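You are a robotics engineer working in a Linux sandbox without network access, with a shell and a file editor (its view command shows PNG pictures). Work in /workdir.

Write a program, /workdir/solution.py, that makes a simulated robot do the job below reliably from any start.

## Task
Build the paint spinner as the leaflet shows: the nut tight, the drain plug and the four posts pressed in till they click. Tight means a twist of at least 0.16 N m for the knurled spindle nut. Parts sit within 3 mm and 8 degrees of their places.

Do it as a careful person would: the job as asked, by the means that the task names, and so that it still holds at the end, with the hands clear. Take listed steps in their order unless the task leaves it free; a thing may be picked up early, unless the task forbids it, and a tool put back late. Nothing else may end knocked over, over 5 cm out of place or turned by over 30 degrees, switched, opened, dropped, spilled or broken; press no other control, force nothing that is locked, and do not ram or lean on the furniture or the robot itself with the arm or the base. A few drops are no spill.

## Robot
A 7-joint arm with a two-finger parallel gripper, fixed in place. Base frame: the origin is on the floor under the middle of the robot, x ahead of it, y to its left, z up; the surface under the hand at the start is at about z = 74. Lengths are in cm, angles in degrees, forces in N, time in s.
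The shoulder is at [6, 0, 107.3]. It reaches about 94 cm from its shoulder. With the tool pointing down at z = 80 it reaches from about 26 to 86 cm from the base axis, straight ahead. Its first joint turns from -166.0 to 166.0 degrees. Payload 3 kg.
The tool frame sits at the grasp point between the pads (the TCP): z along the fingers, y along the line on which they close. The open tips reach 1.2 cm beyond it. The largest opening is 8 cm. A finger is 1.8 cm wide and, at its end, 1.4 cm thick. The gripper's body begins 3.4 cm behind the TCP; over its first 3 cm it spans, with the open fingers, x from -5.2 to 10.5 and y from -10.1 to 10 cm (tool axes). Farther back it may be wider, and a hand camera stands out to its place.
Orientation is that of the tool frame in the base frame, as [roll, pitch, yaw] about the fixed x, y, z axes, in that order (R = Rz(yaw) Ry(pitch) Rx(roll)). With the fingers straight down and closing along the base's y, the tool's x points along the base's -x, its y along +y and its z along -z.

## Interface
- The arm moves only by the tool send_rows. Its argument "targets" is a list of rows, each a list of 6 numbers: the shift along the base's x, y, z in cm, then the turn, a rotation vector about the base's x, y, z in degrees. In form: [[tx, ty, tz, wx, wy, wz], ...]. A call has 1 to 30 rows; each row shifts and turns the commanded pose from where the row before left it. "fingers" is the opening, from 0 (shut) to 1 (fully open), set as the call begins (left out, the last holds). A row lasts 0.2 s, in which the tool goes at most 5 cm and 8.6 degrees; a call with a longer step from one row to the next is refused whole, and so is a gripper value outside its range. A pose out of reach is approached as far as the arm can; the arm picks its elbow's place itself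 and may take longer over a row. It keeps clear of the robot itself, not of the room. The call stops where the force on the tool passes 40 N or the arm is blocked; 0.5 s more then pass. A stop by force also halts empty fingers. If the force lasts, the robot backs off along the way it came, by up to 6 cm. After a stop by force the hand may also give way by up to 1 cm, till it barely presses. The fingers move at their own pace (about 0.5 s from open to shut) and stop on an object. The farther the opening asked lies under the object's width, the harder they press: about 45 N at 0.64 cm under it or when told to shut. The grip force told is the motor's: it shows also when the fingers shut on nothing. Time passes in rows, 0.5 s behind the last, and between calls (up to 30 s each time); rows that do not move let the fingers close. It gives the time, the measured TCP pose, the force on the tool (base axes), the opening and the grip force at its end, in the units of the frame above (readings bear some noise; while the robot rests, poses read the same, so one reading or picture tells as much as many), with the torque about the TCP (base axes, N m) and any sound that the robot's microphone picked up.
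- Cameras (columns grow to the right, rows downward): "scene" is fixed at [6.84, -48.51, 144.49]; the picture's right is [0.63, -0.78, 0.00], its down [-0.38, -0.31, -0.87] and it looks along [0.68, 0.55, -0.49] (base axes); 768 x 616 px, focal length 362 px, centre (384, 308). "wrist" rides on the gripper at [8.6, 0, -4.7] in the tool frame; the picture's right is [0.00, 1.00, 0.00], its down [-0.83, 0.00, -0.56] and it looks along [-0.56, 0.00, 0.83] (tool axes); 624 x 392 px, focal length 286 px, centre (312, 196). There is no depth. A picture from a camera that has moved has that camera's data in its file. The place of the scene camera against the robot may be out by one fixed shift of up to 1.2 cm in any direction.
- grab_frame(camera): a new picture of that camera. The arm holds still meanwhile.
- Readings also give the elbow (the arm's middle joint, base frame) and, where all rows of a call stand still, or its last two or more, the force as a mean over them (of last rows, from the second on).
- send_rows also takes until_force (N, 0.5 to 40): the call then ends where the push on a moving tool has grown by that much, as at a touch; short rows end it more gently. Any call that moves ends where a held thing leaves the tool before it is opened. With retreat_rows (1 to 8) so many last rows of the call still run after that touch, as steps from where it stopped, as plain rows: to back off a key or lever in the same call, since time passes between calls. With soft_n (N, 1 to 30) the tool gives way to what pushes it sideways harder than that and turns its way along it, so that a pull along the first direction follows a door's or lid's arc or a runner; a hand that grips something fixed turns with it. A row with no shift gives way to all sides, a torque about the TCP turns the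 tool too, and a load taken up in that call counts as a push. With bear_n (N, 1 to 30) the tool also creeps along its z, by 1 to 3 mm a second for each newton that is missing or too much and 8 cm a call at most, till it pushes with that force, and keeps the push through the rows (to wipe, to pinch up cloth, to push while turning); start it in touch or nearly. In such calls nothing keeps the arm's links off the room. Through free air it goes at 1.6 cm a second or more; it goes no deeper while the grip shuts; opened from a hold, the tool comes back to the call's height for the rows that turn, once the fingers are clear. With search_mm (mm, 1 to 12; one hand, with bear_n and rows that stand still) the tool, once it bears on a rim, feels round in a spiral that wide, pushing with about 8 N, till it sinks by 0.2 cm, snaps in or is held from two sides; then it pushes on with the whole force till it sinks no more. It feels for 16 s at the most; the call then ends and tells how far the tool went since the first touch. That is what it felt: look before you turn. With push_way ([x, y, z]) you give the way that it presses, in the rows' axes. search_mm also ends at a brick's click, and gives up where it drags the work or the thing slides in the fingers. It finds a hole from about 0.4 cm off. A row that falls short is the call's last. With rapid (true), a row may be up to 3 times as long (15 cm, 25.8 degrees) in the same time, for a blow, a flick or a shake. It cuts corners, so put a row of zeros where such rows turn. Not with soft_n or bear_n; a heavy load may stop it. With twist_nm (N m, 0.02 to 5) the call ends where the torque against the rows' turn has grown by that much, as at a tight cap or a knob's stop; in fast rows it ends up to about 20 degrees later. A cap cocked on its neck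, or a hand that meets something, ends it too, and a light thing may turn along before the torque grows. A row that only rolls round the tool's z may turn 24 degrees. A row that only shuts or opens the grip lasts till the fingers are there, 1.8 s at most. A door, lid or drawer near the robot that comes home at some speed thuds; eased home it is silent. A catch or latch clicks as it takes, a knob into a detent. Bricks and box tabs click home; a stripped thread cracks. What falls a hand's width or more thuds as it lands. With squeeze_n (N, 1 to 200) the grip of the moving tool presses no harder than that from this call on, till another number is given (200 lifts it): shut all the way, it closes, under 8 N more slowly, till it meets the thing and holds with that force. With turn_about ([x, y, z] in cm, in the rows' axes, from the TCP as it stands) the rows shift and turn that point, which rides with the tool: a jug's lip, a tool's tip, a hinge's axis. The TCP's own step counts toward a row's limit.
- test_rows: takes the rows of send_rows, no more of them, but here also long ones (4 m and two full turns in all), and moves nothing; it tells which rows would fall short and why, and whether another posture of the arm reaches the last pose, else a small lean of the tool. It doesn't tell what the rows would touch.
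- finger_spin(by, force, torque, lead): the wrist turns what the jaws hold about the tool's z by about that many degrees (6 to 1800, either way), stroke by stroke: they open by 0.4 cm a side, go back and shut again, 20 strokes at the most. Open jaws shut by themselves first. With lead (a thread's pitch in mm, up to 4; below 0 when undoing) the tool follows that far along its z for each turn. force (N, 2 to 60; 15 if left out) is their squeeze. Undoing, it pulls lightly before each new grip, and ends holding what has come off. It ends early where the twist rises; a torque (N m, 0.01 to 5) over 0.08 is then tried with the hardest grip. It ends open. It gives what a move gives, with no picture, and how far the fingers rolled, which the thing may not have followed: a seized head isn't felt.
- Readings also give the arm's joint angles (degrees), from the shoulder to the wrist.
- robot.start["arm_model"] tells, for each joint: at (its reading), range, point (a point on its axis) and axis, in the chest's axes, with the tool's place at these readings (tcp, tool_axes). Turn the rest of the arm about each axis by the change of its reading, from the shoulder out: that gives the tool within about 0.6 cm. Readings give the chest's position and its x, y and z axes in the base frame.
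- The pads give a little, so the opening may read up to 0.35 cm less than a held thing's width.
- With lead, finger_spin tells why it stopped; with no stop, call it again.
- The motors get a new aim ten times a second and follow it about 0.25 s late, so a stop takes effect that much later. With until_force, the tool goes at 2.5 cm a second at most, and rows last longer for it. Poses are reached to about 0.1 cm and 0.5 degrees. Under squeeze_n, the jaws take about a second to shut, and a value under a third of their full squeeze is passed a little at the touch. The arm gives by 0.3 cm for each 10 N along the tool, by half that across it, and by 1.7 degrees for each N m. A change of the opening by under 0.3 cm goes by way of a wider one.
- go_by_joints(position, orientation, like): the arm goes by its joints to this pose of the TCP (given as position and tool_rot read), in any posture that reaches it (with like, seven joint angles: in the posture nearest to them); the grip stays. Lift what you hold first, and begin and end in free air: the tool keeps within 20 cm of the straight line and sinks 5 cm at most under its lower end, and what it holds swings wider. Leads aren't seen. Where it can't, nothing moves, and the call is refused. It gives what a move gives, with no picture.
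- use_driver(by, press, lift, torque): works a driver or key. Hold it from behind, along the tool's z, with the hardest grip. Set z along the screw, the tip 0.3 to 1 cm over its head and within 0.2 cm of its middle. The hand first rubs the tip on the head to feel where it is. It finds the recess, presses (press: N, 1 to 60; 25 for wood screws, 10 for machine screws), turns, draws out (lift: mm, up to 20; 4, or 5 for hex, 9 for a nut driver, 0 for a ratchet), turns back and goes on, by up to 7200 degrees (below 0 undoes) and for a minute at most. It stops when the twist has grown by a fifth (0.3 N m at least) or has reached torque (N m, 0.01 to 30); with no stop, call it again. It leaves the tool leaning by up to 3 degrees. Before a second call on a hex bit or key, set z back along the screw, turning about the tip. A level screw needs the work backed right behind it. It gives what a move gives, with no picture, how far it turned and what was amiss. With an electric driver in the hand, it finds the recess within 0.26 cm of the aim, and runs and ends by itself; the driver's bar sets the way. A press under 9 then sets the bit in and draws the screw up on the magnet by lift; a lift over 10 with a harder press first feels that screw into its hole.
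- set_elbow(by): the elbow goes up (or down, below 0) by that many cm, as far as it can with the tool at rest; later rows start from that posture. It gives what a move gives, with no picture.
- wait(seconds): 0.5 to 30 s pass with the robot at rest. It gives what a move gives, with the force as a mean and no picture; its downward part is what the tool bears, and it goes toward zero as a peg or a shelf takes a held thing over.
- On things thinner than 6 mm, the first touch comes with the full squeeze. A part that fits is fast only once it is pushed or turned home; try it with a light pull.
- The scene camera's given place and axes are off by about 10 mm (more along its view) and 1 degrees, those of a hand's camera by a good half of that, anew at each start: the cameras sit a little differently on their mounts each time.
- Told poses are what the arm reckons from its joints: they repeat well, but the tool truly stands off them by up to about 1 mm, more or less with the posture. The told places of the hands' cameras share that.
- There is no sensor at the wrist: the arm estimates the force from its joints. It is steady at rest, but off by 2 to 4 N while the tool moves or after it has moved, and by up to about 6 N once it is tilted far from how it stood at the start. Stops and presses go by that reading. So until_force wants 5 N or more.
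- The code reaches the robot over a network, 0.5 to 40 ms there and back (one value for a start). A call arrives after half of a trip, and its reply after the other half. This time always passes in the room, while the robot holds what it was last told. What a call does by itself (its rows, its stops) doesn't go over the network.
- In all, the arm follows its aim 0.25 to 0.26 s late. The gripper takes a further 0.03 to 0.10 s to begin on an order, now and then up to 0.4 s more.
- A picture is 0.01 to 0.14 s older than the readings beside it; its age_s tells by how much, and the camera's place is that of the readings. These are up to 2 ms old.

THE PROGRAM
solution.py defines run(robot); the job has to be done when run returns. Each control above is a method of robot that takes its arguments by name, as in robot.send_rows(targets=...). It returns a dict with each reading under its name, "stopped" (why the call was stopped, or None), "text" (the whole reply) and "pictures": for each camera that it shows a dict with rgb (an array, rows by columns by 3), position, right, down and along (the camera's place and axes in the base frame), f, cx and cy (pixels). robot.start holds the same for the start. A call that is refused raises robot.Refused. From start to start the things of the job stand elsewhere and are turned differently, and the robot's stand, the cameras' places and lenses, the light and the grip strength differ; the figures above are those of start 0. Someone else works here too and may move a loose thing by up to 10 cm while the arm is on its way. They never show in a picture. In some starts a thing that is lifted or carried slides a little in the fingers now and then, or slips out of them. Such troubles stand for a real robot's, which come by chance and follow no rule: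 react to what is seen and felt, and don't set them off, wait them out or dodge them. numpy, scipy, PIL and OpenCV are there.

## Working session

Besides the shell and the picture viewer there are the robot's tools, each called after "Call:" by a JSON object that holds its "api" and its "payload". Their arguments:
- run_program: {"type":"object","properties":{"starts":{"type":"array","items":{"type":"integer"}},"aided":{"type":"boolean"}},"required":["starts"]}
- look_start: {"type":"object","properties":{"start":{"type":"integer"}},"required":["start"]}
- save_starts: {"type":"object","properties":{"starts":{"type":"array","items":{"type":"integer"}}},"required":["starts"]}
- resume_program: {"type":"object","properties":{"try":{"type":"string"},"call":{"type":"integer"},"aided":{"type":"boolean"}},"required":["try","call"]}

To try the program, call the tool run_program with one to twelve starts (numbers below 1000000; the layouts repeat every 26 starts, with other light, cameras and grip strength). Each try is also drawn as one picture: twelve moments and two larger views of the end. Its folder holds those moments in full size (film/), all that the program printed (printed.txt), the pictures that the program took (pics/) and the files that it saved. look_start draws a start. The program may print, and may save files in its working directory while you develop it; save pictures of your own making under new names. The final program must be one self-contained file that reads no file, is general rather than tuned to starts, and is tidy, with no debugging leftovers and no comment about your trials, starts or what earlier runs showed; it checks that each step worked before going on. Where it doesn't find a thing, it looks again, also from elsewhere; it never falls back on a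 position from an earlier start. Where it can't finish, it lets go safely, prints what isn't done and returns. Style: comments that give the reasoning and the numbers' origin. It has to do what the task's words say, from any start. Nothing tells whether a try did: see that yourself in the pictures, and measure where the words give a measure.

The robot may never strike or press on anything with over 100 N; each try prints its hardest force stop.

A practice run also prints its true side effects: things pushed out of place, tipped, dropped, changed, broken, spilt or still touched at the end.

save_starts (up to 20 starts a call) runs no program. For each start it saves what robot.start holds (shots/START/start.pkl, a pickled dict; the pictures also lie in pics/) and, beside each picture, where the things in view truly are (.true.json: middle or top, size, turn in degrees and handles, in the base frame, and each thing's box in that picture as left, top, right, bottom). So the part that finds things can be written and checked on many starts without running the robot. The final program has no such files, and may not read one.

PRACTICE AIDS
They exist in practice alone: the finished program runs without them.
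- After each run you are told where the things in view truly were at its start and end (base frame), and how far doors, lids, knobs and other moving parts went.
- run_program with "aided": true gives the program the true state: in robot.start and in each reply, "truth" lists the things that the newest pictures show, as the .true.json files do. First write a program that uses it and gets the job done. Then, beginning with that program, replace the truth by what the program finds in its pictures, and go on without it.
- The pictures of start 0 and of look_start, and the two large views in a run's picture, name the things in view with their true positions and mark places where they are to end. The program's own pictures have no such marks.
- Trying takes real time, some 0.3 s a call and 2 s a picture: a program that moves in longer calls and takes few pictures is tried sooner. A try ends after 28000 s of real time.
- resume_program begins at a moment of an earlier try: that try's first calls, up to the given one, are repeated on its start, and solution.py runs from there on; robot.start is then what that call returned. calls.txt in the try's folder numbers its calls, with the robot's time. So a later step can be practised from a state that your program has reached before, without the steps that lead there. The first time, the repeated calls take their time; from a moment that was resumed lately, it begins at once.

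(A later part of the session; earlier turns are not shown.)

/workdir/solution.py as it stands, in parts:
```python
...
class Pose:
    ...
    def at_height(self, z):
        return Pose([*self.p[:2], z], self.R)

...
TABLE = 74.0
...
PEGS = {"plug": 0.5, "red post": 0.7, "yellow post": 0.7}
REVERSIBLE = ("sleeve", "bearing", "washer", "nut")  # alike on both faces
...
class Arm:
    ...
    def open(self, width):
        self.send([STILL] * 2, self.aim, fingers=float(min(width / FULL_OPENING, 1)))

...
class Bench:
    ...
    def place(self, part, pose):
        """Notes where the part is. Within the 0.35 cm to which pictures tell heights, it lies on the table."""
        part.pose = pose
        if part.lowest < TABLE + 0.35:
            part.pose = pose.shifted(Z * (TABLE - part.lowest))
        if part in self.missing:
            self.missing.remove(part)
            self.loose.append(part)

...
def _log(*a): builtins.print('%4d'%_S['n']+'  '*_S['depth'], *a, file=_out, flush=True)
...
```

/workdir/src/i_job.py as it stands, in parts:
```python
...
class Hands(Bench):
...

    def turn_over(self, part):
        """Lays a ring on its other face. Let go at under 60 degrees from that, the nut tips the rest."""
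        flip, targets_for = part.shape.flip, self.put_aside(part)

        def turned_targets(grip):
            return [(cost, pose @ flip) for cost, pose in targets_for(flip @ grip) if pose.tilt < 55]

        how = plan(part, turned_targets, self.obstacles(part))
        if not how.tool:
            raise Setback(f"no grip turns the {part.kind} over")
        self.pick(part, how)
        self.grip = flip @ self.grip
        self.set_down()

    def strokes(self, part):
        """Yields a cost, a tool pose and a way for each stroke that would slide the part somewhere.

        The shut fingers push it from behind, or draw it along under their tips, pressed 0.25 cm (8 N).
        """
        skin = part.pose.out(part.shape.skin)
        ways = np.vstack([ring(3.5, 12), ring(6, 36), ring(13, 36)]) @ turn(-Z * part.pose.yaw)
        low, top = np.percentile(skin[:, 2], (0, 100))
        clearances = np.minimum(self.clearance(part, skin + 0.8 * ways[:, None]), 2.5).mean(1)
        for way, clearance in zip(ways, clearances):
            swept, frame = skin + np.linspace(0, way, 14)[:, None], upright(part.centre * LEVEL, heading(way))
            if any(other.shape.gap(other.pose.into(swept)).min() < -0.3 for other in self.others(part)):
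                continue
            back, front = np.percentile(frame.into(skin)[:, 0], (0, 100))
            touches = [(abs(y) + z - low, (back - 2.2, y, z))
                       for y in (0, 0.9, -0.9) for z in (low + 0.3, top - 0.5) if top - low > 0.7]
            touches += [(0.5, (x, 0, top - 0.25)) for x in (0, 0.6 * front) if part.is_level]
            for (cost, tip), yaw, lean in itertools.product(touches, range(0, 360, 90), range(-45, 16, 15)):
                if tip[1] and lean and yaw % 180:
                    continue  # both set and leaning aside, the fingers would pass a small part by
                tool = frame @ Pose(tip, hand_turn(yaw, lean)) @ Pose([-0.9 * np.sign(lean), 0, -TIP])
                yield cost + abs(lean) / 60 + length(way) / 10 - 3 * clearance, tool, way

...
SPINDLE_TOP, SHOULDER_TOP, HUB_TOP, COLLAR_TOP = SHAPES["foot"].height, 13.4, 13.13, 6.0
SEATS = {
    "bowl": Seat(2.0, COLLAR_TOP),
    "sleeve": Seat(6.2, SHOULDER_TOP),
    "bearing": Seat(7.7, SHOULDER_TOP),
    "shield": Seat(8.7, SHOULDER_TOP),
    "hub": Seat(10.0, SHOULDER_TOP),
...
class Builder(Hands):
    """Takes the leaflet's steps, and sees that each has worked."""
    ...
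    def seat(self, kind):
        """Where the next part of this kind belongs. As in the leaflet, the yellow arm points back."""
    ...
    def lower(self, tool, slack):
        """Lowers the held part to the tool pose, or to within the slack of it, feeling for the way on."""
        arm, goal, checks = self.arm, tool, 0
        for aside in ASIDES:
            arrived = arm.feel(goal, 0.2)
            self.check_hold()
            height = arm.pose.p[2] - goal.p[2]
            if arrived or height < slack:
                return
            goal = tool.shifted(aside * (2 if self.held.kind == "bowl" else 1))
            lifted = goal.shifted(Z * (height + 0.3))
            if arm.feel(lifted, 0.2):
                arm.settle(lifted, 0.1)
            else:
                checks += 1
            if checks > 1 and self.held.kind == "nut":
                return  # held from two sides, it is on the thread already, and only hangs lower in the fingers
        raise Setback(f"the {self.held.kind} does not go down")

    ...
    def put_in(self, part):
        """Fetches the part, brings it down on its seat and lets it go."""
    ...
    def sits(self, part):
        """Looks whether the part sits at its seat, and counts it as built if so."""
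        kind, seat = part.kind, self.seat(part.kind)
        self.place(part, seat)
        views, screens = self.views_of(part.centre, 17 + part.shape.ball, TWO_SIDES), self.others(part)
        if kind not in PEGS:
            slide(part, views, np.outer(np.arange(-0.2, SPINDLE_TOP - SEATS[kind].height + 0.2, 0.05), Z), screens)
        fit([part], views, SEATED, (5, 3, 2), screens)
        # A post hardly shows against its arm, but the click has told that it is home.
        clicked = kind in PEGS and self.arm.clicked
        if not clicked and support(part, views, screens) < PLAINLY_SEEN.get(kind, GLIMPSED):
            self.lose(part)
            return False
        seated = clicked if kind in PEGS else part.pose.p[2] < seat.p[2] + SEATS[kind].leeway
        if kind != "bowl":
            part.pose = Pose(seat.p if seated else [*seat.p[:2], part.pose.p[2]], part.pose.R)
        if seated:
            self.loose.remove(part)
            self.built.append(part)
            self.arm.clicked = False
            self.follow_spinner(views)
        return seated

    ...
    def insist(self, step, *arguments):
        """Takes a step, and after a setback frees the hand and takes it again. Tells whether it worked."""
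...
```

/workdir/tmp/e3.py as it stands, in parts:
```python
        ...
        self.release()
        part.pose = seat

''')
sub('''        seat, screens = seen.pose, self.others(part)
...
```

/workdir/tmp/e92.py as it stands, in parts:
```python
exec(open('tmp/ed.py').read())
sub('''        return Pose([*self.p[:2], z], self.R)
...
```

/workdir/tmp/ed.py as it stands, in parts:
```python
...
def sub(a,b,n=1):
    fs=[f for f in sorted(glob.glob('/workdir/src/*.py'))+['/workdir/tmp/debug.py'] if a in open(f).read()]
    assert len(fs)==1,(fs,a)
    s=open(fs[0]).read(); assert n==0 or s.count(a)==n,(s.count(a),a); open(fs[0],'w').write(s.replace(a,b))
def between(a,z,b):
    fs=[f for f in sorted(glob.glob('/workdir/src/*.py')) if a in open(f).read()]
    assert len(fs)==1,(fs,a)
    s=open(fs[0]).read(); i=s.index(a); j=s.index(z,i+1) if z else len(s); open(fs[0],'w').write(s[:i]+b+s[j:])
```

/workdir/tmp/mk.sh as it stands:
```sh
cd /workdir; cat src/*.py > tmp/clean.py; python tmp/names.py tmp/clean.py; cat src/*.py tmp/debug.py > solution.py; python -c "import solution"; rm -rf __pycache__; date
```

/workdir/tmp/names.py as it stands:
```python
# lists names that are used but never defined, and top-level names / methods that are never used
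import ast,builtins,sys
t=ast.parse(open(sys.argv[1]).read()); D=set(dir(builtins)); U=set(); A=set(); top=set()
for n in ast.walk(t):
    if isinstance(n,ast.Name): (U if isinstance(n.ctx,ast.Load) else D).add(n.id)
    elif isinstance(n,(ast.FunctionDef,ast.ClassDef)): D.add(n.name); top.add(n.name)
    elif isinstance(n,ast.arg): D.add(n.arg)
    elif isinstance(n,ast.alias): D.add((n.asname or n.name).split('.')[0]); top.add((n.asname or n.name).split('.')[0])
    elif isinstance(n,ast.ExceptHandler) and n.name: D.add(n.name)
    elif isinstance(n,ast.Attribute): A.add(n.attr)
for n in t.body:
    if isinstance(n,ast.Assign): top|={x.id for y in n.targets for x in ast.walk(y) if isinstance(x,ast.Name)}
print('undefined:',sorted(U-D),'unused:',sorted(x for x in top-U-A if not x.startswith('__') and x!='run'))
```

```bash
cd /workdir && grep -n "REVERSIBLE" src/*.py; cat src/e_find.py | sed -n 60,164p
```

```text
src/c_parts.py:12:REVERSIBLE = ("sleeve", "bearing", "washer", "nut")  # alike on both faces
src/e_find.py:161:    tilts = (10, 25) if kind == "bowl" else (35, 65, 90) if kind in REVERSIBLE else (35, 65, 90, 120)
src/g_plan.py:115:    flips = [Pose()] + [SHAPES[kind].flip] * (kind in REVERSIBLE)
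src/g_plan.py:147:        if part.kind in REVERSIBLE and pose.tilt > 100:
        for thing, own in zip(bodies, cells):
            x, y, z = np.moveaxis(own + shifts[:, None] + [reach, reach, 0], -1, 0)
            merit = (share[x, y, z] * (z >= 0)) @ worth
            thing.pose = thing.pose.shifted(cell * shifts[merit.argmax()])
            merits.append(merit.max())
        return [bodies[k] for k in np.argsort(merits)[::-1] if merits[k] > 0.15]

    def identify(self, kind, spot):
        """The thing of this kind at the spot, however it lies, with its support."""
        near, best = self.nearest(spot + Z), (0.0, None)
        for odd, turns in enumerate(lies(kind)):
            if not near.views or best[0] > 0.8 or not turns:
                break
            for thing in near.guesses(kind, spot, turns)[:8 if odd else 6 if kind == "hub" else 3]:
                best = max(best, near.judge(thing, odd), key=first)
        if kind in PEGS and best[1] and best[1].pose.tilt > 30:
            # Only the small peg tells which way round a pin lies: try it end for end.
            ends = Pose(Z * (SHAPES[kind].height + PEGS[kind]), turn(X * 180))
            best = max(best, near.judge(Thing(kind, best[1].pose @ ends), True), key=first)
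        return best

    def judge(self, thing, odd):
        """Fits the thing, in its usual lie or in an odd one, and scores it."""
        spread = ANYHOW if odd or "arm" in thing.kind else STANDING
        slide(thing, self.views, square(3.5 if thing.kind == "bowl" else 0.8, 0.13), self.known)
        reaches = (10, 8, 5, 3, 2) if spread is ANYHOW and thing.shape.ball > 4 else (3, 3, 2)
        fit([thing], self.views, spread, reaches, self.known)
        if "arm" in thing.kind:
            faces = thing, Thing(thing.kind, thing.pose @ thing.shape.flip)
            thing = max(faces, key=lambda face: scale_votes(face, self.views, self.known))
        # Seen edge-on, a washer would pass for any line.
        views = [view for view in self.views
                 if thing.kind != "washer" or abs(unit(view.camera.p - thing.centre) @ thing.pose.axis) > 0.2]
        return support(thing, views, self.known) - self.doubt(thing, odd), thing

    def doubt(self, thing, odd):
        """What speaks against a find: it is inside something, leans on air, or has been fitted more freely."""
        skin = thing.pose.out(thing.shape.skin)
        gap = min(other.shape.gap(other.pose.into(skin)).min() for other in self.known)
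        doubt = 0.5 * (gap < -0.8)  # deeper than two things' errors add up to
        if odd:
            unpropped = thing.lean > 12 and gap > 0.5
            doubt += 0.06 + np.clip(max(-gap, TABLE - thing.lowest) - 0.2, 0.2 * unpropped, 0.25)
        return doubt

    def find(self, kind, area, allowed):
        best = FOUND, None
        for spot in self.spots(kind, area, allowed)[:5]:
            best = max(best, self.identify(kind, spot), key=first)
            if best[0] > 0.7:
                break
        return best

    def trace(self, kind, places):
        """Finds a thing at one of the places by its edges alone, as it takes for grey on grey."""
        near, best = self.nearest(places.mean(0)), (FOUND, None)
        shifts = (places[:, None] + square(0.14, 0.133)).reshape(-1, 3) - places.mean(0)
        for R in itertools.chain(*lies(kind)):
            thing = Thing(kind).put(places.mean(0), R)
            if near.views and thing.lean < 1:
                thing.pose.p[2] += thing.centre[2] - thing.lowest
                slide(thing, near.views, shifts, [])
                best = max(best, near.judge(thing, thing.pose.tilt > 1), key=first)
            if best[0] > 0.7:
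                break
        return best

    def table(self, area):
        """Which points of the lattice lie on the table top, a finger's width from its edge."""
        bare = ndimage.binary_opening(self.share(BARE, area) > 0.5, iterations=8)
        patches = ndimage.label(bare)[0]
        largest = np.argwhere(patches == np.bincount(patches[bare], minlength=1).argmax())
        top = np.zeros(bare.shape, np.uint8)
        cv2.fillConvexPoly(top, cv2.convexHull(np.int32(largest[:, ::-1])), 1)
        return ndimage.binary_erosion(top, iterations=6)

    def leaflet(self, area, table):
        """The leaflet stands where the bare table ends in the longest straight line of white."""
        area, table = area[::3, ::3], table[::3, ::3]
        white, bare = (np.float32(self.share(colour, area) * table) for colour in (GREY, BARE))
        window = lattice(*[np.arange(-23, 24) * length(area[1, 0] - area[0, 0])] * 2, [0])[:, :, 0]
        merits = []
        for yaw in range(-90, 90, 3):
            behind, along, _ = np.moveaxis(window @ turn(Z * yaw), -1, 0)
            bands = [np.float32((abs(behind - offset) < 1.5) & (abs(along) < 21)) for offset in (1.5, -1.5)]
            merits.append(np.prod([cv2.filter2D(a, -1, b / b.sum()) for a, b in zip((white, bare), bands)], 0))
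        k, i, j = np.unravel_index(np.argmax(merits), np.shape(merits))
        R = turn(Z * (3 * k - 90)) @ turn(-Y * 60)  # it leans back by 30 degrees
        sheet = Thing("leaflet").put(area[i, j] + R[:, 0] * 14.85, R)
        fit([sheet], self.views, (2, 2, 0.1, 2, 2, 5), (10, 6, 3))
        return sheet


def lies(kind):
    """The turns in which a thing usually stands, and those in which it may lie or lean."""
    oblong = not np.isscalar(SHAPES[kind].solids[0][0])
    usual = [turn(Z * yaw) for yaw in (range(0, 180, 5) if oblong else range(0, 90, 15) if kind == "hub" else [0])]
    if "arm" in kind:
        return usual, [R @ turn(lean) for R in usual for lean in (X * -35, X * 35, X * 90, Y * -20, Y * 20)]
    if oblong:
        return usual, []
    tilts = (10, 25) if kind == "bowl" else (35, 65, 90) if kind in REVERSIBLE else (35, 65, 90, 120)
    return usual, [turn(X * 180)] + [turn(Z * yaw) @ turn(Y * tilt) for yaw in range(0, 360, 30) for tilt in tilts]
```

```bash
cd /workdir && cat > tmp/e94.py <<'E'
exec(open('tmp/ed.py').read())
between('    def turn_over(self, part):','    def strokes(self, part):','')
sub('''REVERSIBLE = ("sleeve", "bearing", "washer", "nut")  # alike on both faces
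''','''REVERSIBLE = ("sleeve", "bearing", "washer")
MIRRORED = (*REVERSIBLE, "nut")  # alike on both faces to look at; the nut's thread takes from one only
''')
sub('(35, 65, 90) if kind in REVERSIBLE else','(35, 65, 90) if kind in MIRRORED else')
sub('''        part.pose = pose
        if part.lowest < TABLE + 0.35:''','''        if part.kind == "nut" and pose.axis @ part.pose.axis < 0:
            pose = pose @ part.shape.flip  # no picture tells its faces apart, so the lesser turn counts
        part.pose = pose
        if part.lowest < TABLE + 0.35:''')
sub('''        self.place(part, seat)
''','''        part.pose = seat
        self.place(part, seat)
''')
sub('''        seated = clicked if kind in PEGS''','''        if kind == "nut" and part.pose.p[2] < seat.p[2] - SEATS[kind].leeway:
            # It has slid past the thread and down on the washer, so it is the wrong way up.
            part.pose = seat.at_height(TABLE + SHOULDER_TOP) @ part.shape.flip
            return False
        seated = clicked if kind in PEGS''')
E
cat tmp/ed.py; python tmp/e94.py; grep -n "def strokes" -B4 src/i_job.py; sh tmp/mk.sh; cat >> solution.py <<'E'

def _build(self):
    self.insist(self.survey); self.home=self.foot.pose.p
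    nut=next(p for p in self.missing+self.loose if p.kind=='nut')
    self.put_in(nut); ok=self.sits(nut); _log('!!! FIRST',ok)
    if not ok: return
    self.loose.append(self.built.pop()); nut.pose=nut.pose@nut.shape.flip
    self.insist(self.mount,nut); _log('!!! SECOND',nut in self.built)
Builder.build=_build
E
```

```text
import glob
def sub(a,b,n=1):
    fs=[f for f in sorted(glob.glob('/workdir/src/*.py'))+['/workdir/tmp/debug.py'] if a in open(f).read()]
    assert len(fs)==1,(fs,a)
    s=open(fs[0]).read(); assert n==0 or s.count(a)==n,(s.count(a),a); open(fs[0],'w').write(s.replace(a,b))
def between(a,z,b):
    fs=[f for f in sorted(glob.glob('/workdir/src/*.py')) if a in open(f).read()]
    assert len(fs)==1,(fs,a)
    s=open(fs[0]).read(); i=s.index(a); j=s.index(z,i+1) if z else len(s); open(fs[0],'w').write(s[:i]+b+s[j:])
112-            self.pick(part, how)
113-            self.set_down()
114-        return bool(how.tool)
115-
116:    def strokes(self, part):
undefined: [] unused: []
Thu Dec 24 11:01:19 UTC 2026
```

Call:
{"api": "run_program", "payload": {"starts": [431], "aided": true}}

```text
start 431: the program ran to its end; ended at 438 s after 266 calls; force stops 0; side effects: none; picture: runs/082_start431/film.png
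truly, at the start (base frame, cm): splash bowl middle [57.7, 51.5, 76.5], turned -74.0 degrees; spacer sleeve middle [59.8, -11.2, 74.7], turned -147.0 degrees; ball bearing middle [54.2, 15.4, 74.5], turned 109.0 degrees; paint shield middle [46.6, -13.0, 74.6], turned -165.0 degrees; spinner hub middle [90.0, -10.5, 75.6], turned 52.0 degrees; wide washer middle [75.5, -23.4, 74.1], turned -92.0 degrees; red spinner arm middle [65.4, -0.9, 75.5], turned -2.0 degrees; yellow spinner arm middle [75.5, -6.6, 75.8], turned -2.0 degrees; drain plug middle [81.7, 35.0, 75.3], turned -37.0 degrees; red canvas post middle [69.6, 11.3, 76.0], turned 23.0 degrees; red canvas post middle [87.0, 15.8, 76.0], turned 46.0 degrees; yellow canvas post middle [58.7, 7.3, 75.6], turned 87.0 degrees; yellow canvas post middle [65.2, 12.3, 75.6], turned -67.0 degrees; knurled spindle nut middle [50.2, 9.3, 74.7], turned -12.0 degrees; cast spinner foot middle [74.0, 23.0, 81.4], turned -90.0 degrees
truly, at the end (base frame, cm): splash bowl middle [57.7, 51.5, 76.5], turned -74.0 degrees; spacer sleeve middle [59.8, -11.2, 74.7], turned -147.0 degrees; ball bearing middle [54.2, 15.4, 74.5], turned 109.0 degrees; paint shield middle [46.6, -13.0, 74.6], turned -165.0 degrees; spinner hub middle [90.0, -10.5, 75.6], turned 52.0 degrees; wide washer middle [75.5, -23.4, 74.1], turned -92.0 degrees; red spinner arm middle [65.4, -0.9, 75.5], turned -2.0 degrees; yellow spinner arm middle [75.5, -6.6, 75.8], turned -2.0 degrees; drain plug middle [81.7, 35.0, 75.3], turned -37.0 degrees; red canvas post middle [69.6, 11.3, 76.0], turned 23.0 degrees; red canvas post middle [87.0, 15.8, 76.0], turned 46.0 degrees; yellow canvas post middle [58.7, 7.3, 75.6], turned 87.0 degrees; yellow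 canvas post middle [65.2, 12.3, 75.6], turned -67.0 degrees; knurled spindle nut middle [74.0, 23.0, 89.0], turned 91.0 degrees; cast spinner foot middle [74.0, 23.0, 81.4], turned -90.0 degrees
```

```bash
cd /workdir; cut -c1-200 runs/082_start431/out.txt | tail -70
```

```text
   0 survey 0
  42   find_foot support 0.90 foot true [74.0, 23.0, 81.4] err [0.05 0.01 0.05] tilt 0/0
  69 lens [ 0.39  0.12 -0.65 -0.11 -0.19  0.22] missing [] cpu 16
  69    foot true [74.0, 23.0, 81.4] err [ 0.05 -0.01  0.05] tilt 0/0
  69    red arm true [65.4, -0.9, 75.5] err [ 0.03 -0.03  0.01] tilt 6/6 yaw 0
  69 pick nut cost 0.0 lean 0/0 play 1.8 at [50.23  9.31 75.35]
  74   confirm support 0.81 nut true [50.2, 9.3, 74.7] err [0.01 0.03 0.  ] tilt 0/0
  87 grip: held nut true [74.0, 22.9, 90.2] err [0.06 0.06 0.03] tilt 0/0
  88 ~ send_rows [74.04, 23.07, 89.63] F [-0.6, 2.0, 1.7] w 2.67   stopped in row 7: the force on the tool changed by as much as was asked; the commanded pose now lies on the row's line, as far along 
  95   sits support 0.86 nut true [74.0, 23.0, 89.0] err [ 0.01 -0.02 -0.01] tilt 0/0
  95 sits nut true [74.0, 23.0, 89.0] err [ 0.05 -0.01  0.  ] tilt 0/0 | foot [74.05 22.99]
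  95 !!! FIRST True
  95 mount nut 0
 102   inspected nut true [74.0, 23.0, 89.0] err [ 0.03  0.01 -0.01] tilt 176/0
 102   shift nut
 102     pick nut cost 14.8 lean 60/124 play 1.8 at [73.9  22.66 89.78]
 109       confirm support 0.69 nut true [74.0, 23.0, 89.0] err [ 0.02 -0.04 -0.01] tilt 176/0
 115     set_down
 132       inspected nut true [49.1, 31.6, 75.4] err [0.08 0.06 0.02] tilt 91/90
 132   pick nut cost 3.4 lean 31/61 play 1.8 at [48.81 31.86 76.21]
 135     confirm support 0.79 nut true [49.1, 31.6, 75.4] err [0.11 0.04 0.02] tilt 91/90
 157   grip: held nut true [74.1, 23.0, 90.2] err [-0.06 -0.03 -0.04] tilt 0/179
 158   ~ send_rows [73.79, 22.2, 89.94] F [1.7, 0.9, 2.7] w 2.73   stopped in row 7: the force on the tool changed by as much as was asked; the commanded pose now lies on the row's line, as far along 
 160   ~ send_rows [73.81, 22.25, 89.95] F [1.7, 0.8, 1.5] w 2.73   stopped in row 5: the force on the tool changed by as much as was asked; the commanded pose now lies on the row's line, as far along
 162   ~ send_rows [73.79, 22.09, 89.98] F [1.4, 0.4, 1.7] w 2.73   stopped in row 5: the force on the tool changed by as much as was asked; the commanded pose now lies on the row's line, as far along
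 165   ~ send_rows [73.9, 22.33, 89.97] F [1.9, 0.8, 0.8] w 2.73   stopped in row 5: the force on the tool changed by as much as was asked; the commanded pose now lies on the row's line, as far along 
 177     sits support 0.80 nut true [74.0, 23.0, 88.1] err [0.05 0.08 0.2 ] tilt 0/178
 177   !!! SITS NOT nut true [74.0, 23.0, 88.1] err [ 0.05 -0.01  0.  ] tilt 180/178 | foot [74.05 22.99]
 177 !!! Setback: the nut does not sit at its place. 
 177 mount nut 1
 182     sits support 0.82 nut true [74.0, 23.0, 88.1] err [0.06 0.07 0.16] tilt 0/178
 182   !!! SITS NOT nut true [74.0, 23.0, 88.1] err [ 0.05 -0.01  0.  ] tilt 180/178 | foot [74.05 22.99]
 190   inspected nut true [74.0, 23.0, 88.1] err [0.04 0.06 0.01] tilt 177/178
 190   shift nut
 190     pick nut cost 14.4 lean 60/121 play 1.8 at [74.22 22.72 89.03]
 197       confirm support 0.69 nut true [74.0, 23.0, 88.1] err [0.05 0.12 0.01] tilt 177/178
 203     set_down
 222       inspected nut true [49.3, 32.4, 75.4] err [ 0.09 -0.01  0.02] tilt 91/90
 222   pick nut cost 3.4 lean 31/61 play 1.8 at [49.02 32.61 76.21]
 225     confirm support 0.85 nut true [49.3, 32.4, 75.4] err [ 0.09 -0.04  0.02] tilt 91/90
 244   grip: held nut true [74.2, 23.1, 90.1] err [-0.17 -0.08  0.07] tilt 0/1
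 245   ~ send_rows [73.84, 22.22, 90.04] F [3.5, 1.8, 1.9] w 2.7   stopped in row 7: the force on the tool changed by as much as was asked; the commanded pose now lies on the row's line, as far along 
 247   ~ send_rows [73.77, 22.31, 90.04] F [1.9, 1.4, 1.5] w 2.7   stopped in row 5: the force on the tool changed by as much as was asked; the commanded pose now lies on the row's line, as far along 
 249   ~ send_rows [73.86, 22.06, 90.04] F [2.5, 1.7, 1.5] w 2.7   stopped in row 5: the force on the tool changed by as much as was asked; the commanded pose now lies on the row's line, as far along 
 251   ~ send_rows [73.92, 22.34, 90.03] F [2.3, 1.5, 0.8] w 2.7   stopped in row 5: the force on the tool changed by as much as was asked; the commanded pose now lies on the row's line, as far along 
 254   ~ send_rows [73.65, 22.17, 89.42] F [3.4, 0.5, -0.2] w 2.7   stopped in row 5: the force on the tool changed by as much as was asked; the commanded pose now lies on the row's line, as far along
 264     sits support 0.84 nut true [74.0, 23.0, 89.0] err [ 0.   -0.01 -0.02] tilt 0/0
 264   sits nut true [74.0, 23.0, 89.0] err [ 0.05 -0.01  0.  ] tilt 0/0 | foot [74.05 22.99]
 264 !!! SECOND True
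 266 !!! Not done: bowl not in place, plug not in place, sleeve not in place, bearing not in place, shield not in place, hub not in place, red arm not in place, yellow arm not in place, washer not in 
 266 END clock 437.8 cpu 127 pictures 54
```

```bash
cd /workdir
cp -r src tmp/src_082; python tmp/res.py 081_start428 436 'go(2)'
```

```text
undefined: [] unused: []
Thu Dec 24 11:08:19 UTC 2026
```

Call:
{"api": "resume_program", "payload": {"try": "081_start428", "call": 436}}

```text
start 428: the program ran to its end; ended at 1007 s after 172 calls; force stops 0; side effects: none; picture: runs/083_start428/film.png
truly, at the start (base frame, cm): splash bowl middle [60.7, 43.4, 76.5], turned 85.0 degrees; spacer sleeve middle [76.8, 1.6, 74.7], turned -22.0 degrees; ball bearing middle [50.0, -29.4, 74.5], turned -4.0 degrees; paint shield middle [75.3, -38.0, 74.6], turned -64.0 degrees; spinner hub middle [60.1, -25.2, 75.6], turned -117.0 degrees; wide washer middle [83.6, -30.9, 74.1], turned -54.0 degrees; red spinner arm middle [73.7, -9.9, 75.8], turned 7.0 degrees; yellow spinner arm middle [75.2, -17.2, 75.8], turned 5.0 degrees; drain plug middle [68.9, 1.7, 75.3], turned -145.0 degrees; red canvas post middle [81.7, -23.1, 76.0], turned 60.0 degrees; red canvas post middle [63.4, 21.0, 76.0], turned -61.0 degrees; yellow canvas post middle [88.4, -18.6, 75.6], turned -6.0 degrees; yellow canvas post middle [52.2, -19.3, 75.6], turned 87.0 degrees; knurled spindle nut middle [92.0, -12.4, 74.7], turned -84.0 degrees; cast spinner foot middle [74.0, 13.0, 81.4], turned -90.0 degrees
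truly, at the end (base frame, cm): splash bowl middle [73.9, 13.2, 78.5], turned -89.0 degrees; spacer sleeve middle [73.9, 13.1, 80.9], turned -89.0 degrees; paint shield middle [73.8, 13.1, 83.3], turned -160.0 degrees; spinner hub middle [73.9, 13.1, 85.6], turned -177.0 degrees; wide washer middle [73.9, 13.1, 87.3], turned -3.0 degrees; red spinner arm middle [73.9, 13.1, 86.0], turned 93.0 degrees; yellow spinner arm middle [73.9, 13.1, 86.8], turned 3.0 degrees; drain plug middle [64.5, 13.1, 77.3], turned -162.0 degrees; red canvas post middle [81.7, -23.1, 76.0], turned 60.0 degrees; red canvas post middle [63.4, 21.0, 76.0], turned -61.0 degrees; yellow canvas post middle [88.4, -18.6, 75.6], turned -6.0 degrees; yellow canvas post middle [52.2, -19.3, 75.6], turned 87.0 degrees; knurled spindle nut middle [73.9, 13.1, 89.0], turned 156.0 degrees; cast spinner foot middle [73.9, 13.1, 81.4], turned -87.0 degrees
```

```bash
cd /workdir; cut -c1-200 runs/083_*/out.txt | tail -50
```

```text
   8 mount washer 1
  19   inspected washer [79.76  0.29 74.1 ] tilt 0
  19   pick washer cost 5.9 lean 40/40 play 0.5 at [79.76  0.19 75.69]
  22     confirm support 0.93 washer [79.76  0.29 74.1 ] tilt 0
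  24     ~ send_rows [79.82, 0.09, 81.48] F [-0.3, -2.1, 0.5] w 3.29   stopped in row 5: the force on the tool changed by as much as was asked; the commanded pose now lies on the row's line, as far al
  25     ~ send_rows [79.75, 0.1, 81.42] F [-0.2, -0.7, 2.7] w 3.29   stopped in row 3: the force on the tool changed by as much as was asked; the commanded pose now lies on the row's line, as far alo
  25 !!! Setback: the hand did not get through (stopped in row 3: the force on the tool changed by as much as was asked; the commanded pose now lies on the row's line, as far along as the tool got). 
  34 mount washer 2
  46   inspected washer [79.79  0.33 74.1 ] tilt 0
  46   bring_out washer
  62     foot now foot [76.03 16.17 81.45] tilt 0
  62     shift washer
  62       pick washer cost 1.8 lean 15/15 play 1.8 at [79.89  0.6  75.58]
  66         confirm support 0.96 washer [79.78  0.28 74.1 ] tilt 0
  70         ~ send_rows [79.88, 0.61, 75.41] F [-0.4, 0.8, -0.4] w 4.58   stopped in row 13: the force on the tool changed by as much as was asked; the commanded pose now lies on the row's line, as f
  77       set_down
  95         inspected washer [ 60.8  -12.73  74.1 ] tilt 0
  95   pick washer cost 0.0 lean 0/0 play 1.8 at [ 60.8  -12.73  75.39]
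  98     confirm support 0.96 washer [ 60.81 -12.72  74.1 ] tilt 0
 102     ~ send_rows [60.8, -12.68, 75.24] F [1.1, 0.7, 1.6] w 4.58   stopped in row 11: the force on the tool changed by as much as was asked; the commanded pose now lies on the row's line, as far al
 124     sits support 0.88 washer [76.04 16.16 87.13] tilt 0
 124   sits washer [76.03 16.17 87.3 ] tilt 0 | foot [76.03 16.17]
 141 foot now foot [73.86 13.12 81.45] tilt 0
 141 mount nut 0
 141   pick nut cost 3.5 lean 30/30 play 1.8 at [ 91.7  -12.3   75.64]
 147     confirm support 0.79 nut [ 91.93 -12.4   74.7 ] tilt 0
 163   ~ send_rows [74.05, 13.36, 89.98] F [2.0, 2.8, -1.6] w 2.66   stopped in row 7: the force on the tool changed by as much as was asked; the commanded pose now lies on the row's line, as far alon
 170     sits support 0.86 nut [73.77 13.12 89.02] tilt 0
 170   sits nut [73.86 13.12 89.  ] tilt 0 | foot [73.86 13.12]
 172 !!! Not done: red post not in place, red post not in place, yellow post not in place, yellow post not in place, nut not tight. 
 172 END clock 1006.7 cpu 47 pictures 30
```

```bash
cd /workdir && cat > tmp/e95.py <<'E'
exec(open('tmp/ed.py').read())
sub('arm, goal, checks = self.arm, tool, 0','arm, goal, barred_sides = self.arm, tool, 0')
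sub('                checks += 1','                barred_sides += 1')
sub('if checks > 1 and','if barred_sides > 1 and')
E
python tmp/e95.py; cat src/*.py > solution.py; cp solution.py tmp/final_084.py; python tmp/names.py solution.py; awk 'length>120' solution.py; python -c "import solution"; rm -rf __pycache__; diff <(cat tmp/src_081/*.py) solution.py; grep -n -i "open(\|pickle\|truth\|start [0-9]\|trial" solution.py | grep -v "arm.open\|def open\|self.open"
```

```text
undefined: [] unused: []
101a102,104
>     def is_near(self, other, distance, angle):
>         return length(other.p - self.p) < distance and length(turn_of(other.R @ self.R.T)) < angle
> 
313c316,317
< REVERSIBLE = ("sleeve", "bearing", "washer", "nut")  # alike on both faces
---
> REVERSIBLE = ("sleeve", "bearing", "washer")
> MIRRORED = (*REVERSIBLE, "nut")  # alike on both faces to look at; the nut's thread takes from one only
828c832
<     tilts = (10, 25) if kind == "bowl" else (35, 65, 90) if kind in REVERSIBLE else (35, 65, 90, 120)
---
>     tilts = (10, 25) if kind == "bowl" else (35, 65, 90) if kind in MIRRORED else (35, 65, 90, 120)
973c977
<         arrived = not self.stopped and self.near(goal, 0.8, 2.5)
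---
>         arrived = not self.stopped and self.pose.is_near(goal, 0.8, 2.5)
977,979d980
<     def near(self, goal, distance, angle):
<         return length(goal.p - self.pose.p) < distance and length(turn_of(goal.R @ self.pose.R.T)) < angle
< 
1068,1069c1069,1070
<     def __init__(self, things, lens):
<         self.lens, layers = lens, [np.zeros((0, 3))]
---
>     def __init__(self, things, lens, snags=()):
>         self.lens, self.snags, layers = lens, snags, [np.zeros((0, 3))]
1094c1095,1097
<         local = tool.into(near[length(near - tool.p) < 9])
---
>         # The points are filled in downward, or a leaning fingertip's edge would fit between two layers.
>         near = near[length(near - tool.p) < 9]
>         local = tool.into(np.vstack([near - Z * drop for drop in (0, 0.5, 1)]))
1111,1112c1114,1116
<         """How awkward the pose is: 0 if easy, endless if it can't be taken."""
<         effort = strain(tool)
---
>         """How awkward the pose is: 0 if easy, endless if it can't be taken or has twice proved barred."""
>         snags = sum(tool.is_near(snag, 1.5, 20) for snag in self.snags)
>         effort = strain(tool) + 2 * snags if snags < 2 else np.inf
1283c1287
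<         self.shunned = []  # spots that look free, but have proved awkward
---
>         self.shunned, self.snags = [], []  # spots and tool poses that look free, but have proved awkward
1294c1298
<         return Obstacles(self.others(*left_out), self.arm.lens)
---
>         return Obstacles(self.others(*left_out), self.arm.lens, self.snags)
1313a1318,1319
>         if part.kind == "nut" and pose.axis @ part.pose.axis < 0:
>             pose = pose @ part.shape.flip  # no picture tells its faces apart, so the lesser turn counts
1581,1583c1587,1592
<         self.check_move(arm.approach(tool.shifted(Z * 0.6), 0.5))
<         arm.feel(tool, 0.12)
<         self.check_move(arm.near(tool, 0.4, 2.5))
---
>         if arm.approach(tool.shifted(Z * 0.6), 0.5):
>             arm.feel(tool, 0.12)
>         arrived = arm.pose.is_near(tool, 0.4, 2.5)
>         if not arrived:
>             self.snags.append(tool)
>         self.check_move(arrived)
1621c1630
<                 if arm.approach(tool.shifted(Z), 0.4) or arm.near(tool, 1.5, 2.5):
---
>                 if arm.approach(tool.shifted(Z), 0.4) or arm.pose.is_near(tool, 1.5, 2.5):
1882c1891
<         arm, goal = self.arm, tool
---
>         arm, goal, barred_sides = self.arm, tool, 0
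1892a1902,1905
>             else:
>                 barred_sides += 1
>             if barred_sides > 1 and self.held.kind == "nut":
>                 return  # held from two sides, it is on the thread already, and only hangs lower in the fingers
2002a2016
>         part.pose = seat
2011a2026,2029
>             return False
>         if kind == "nut" and part.pose.p[2] < seat.p[2] - SEATS[kind].leeway:
>             # It has slid past the thread and down on the washer, so it is the wrong way up.
>             part.pose = seat.at_height(TABLE + SHOULDER_TOP) @ part.shape.flip
```

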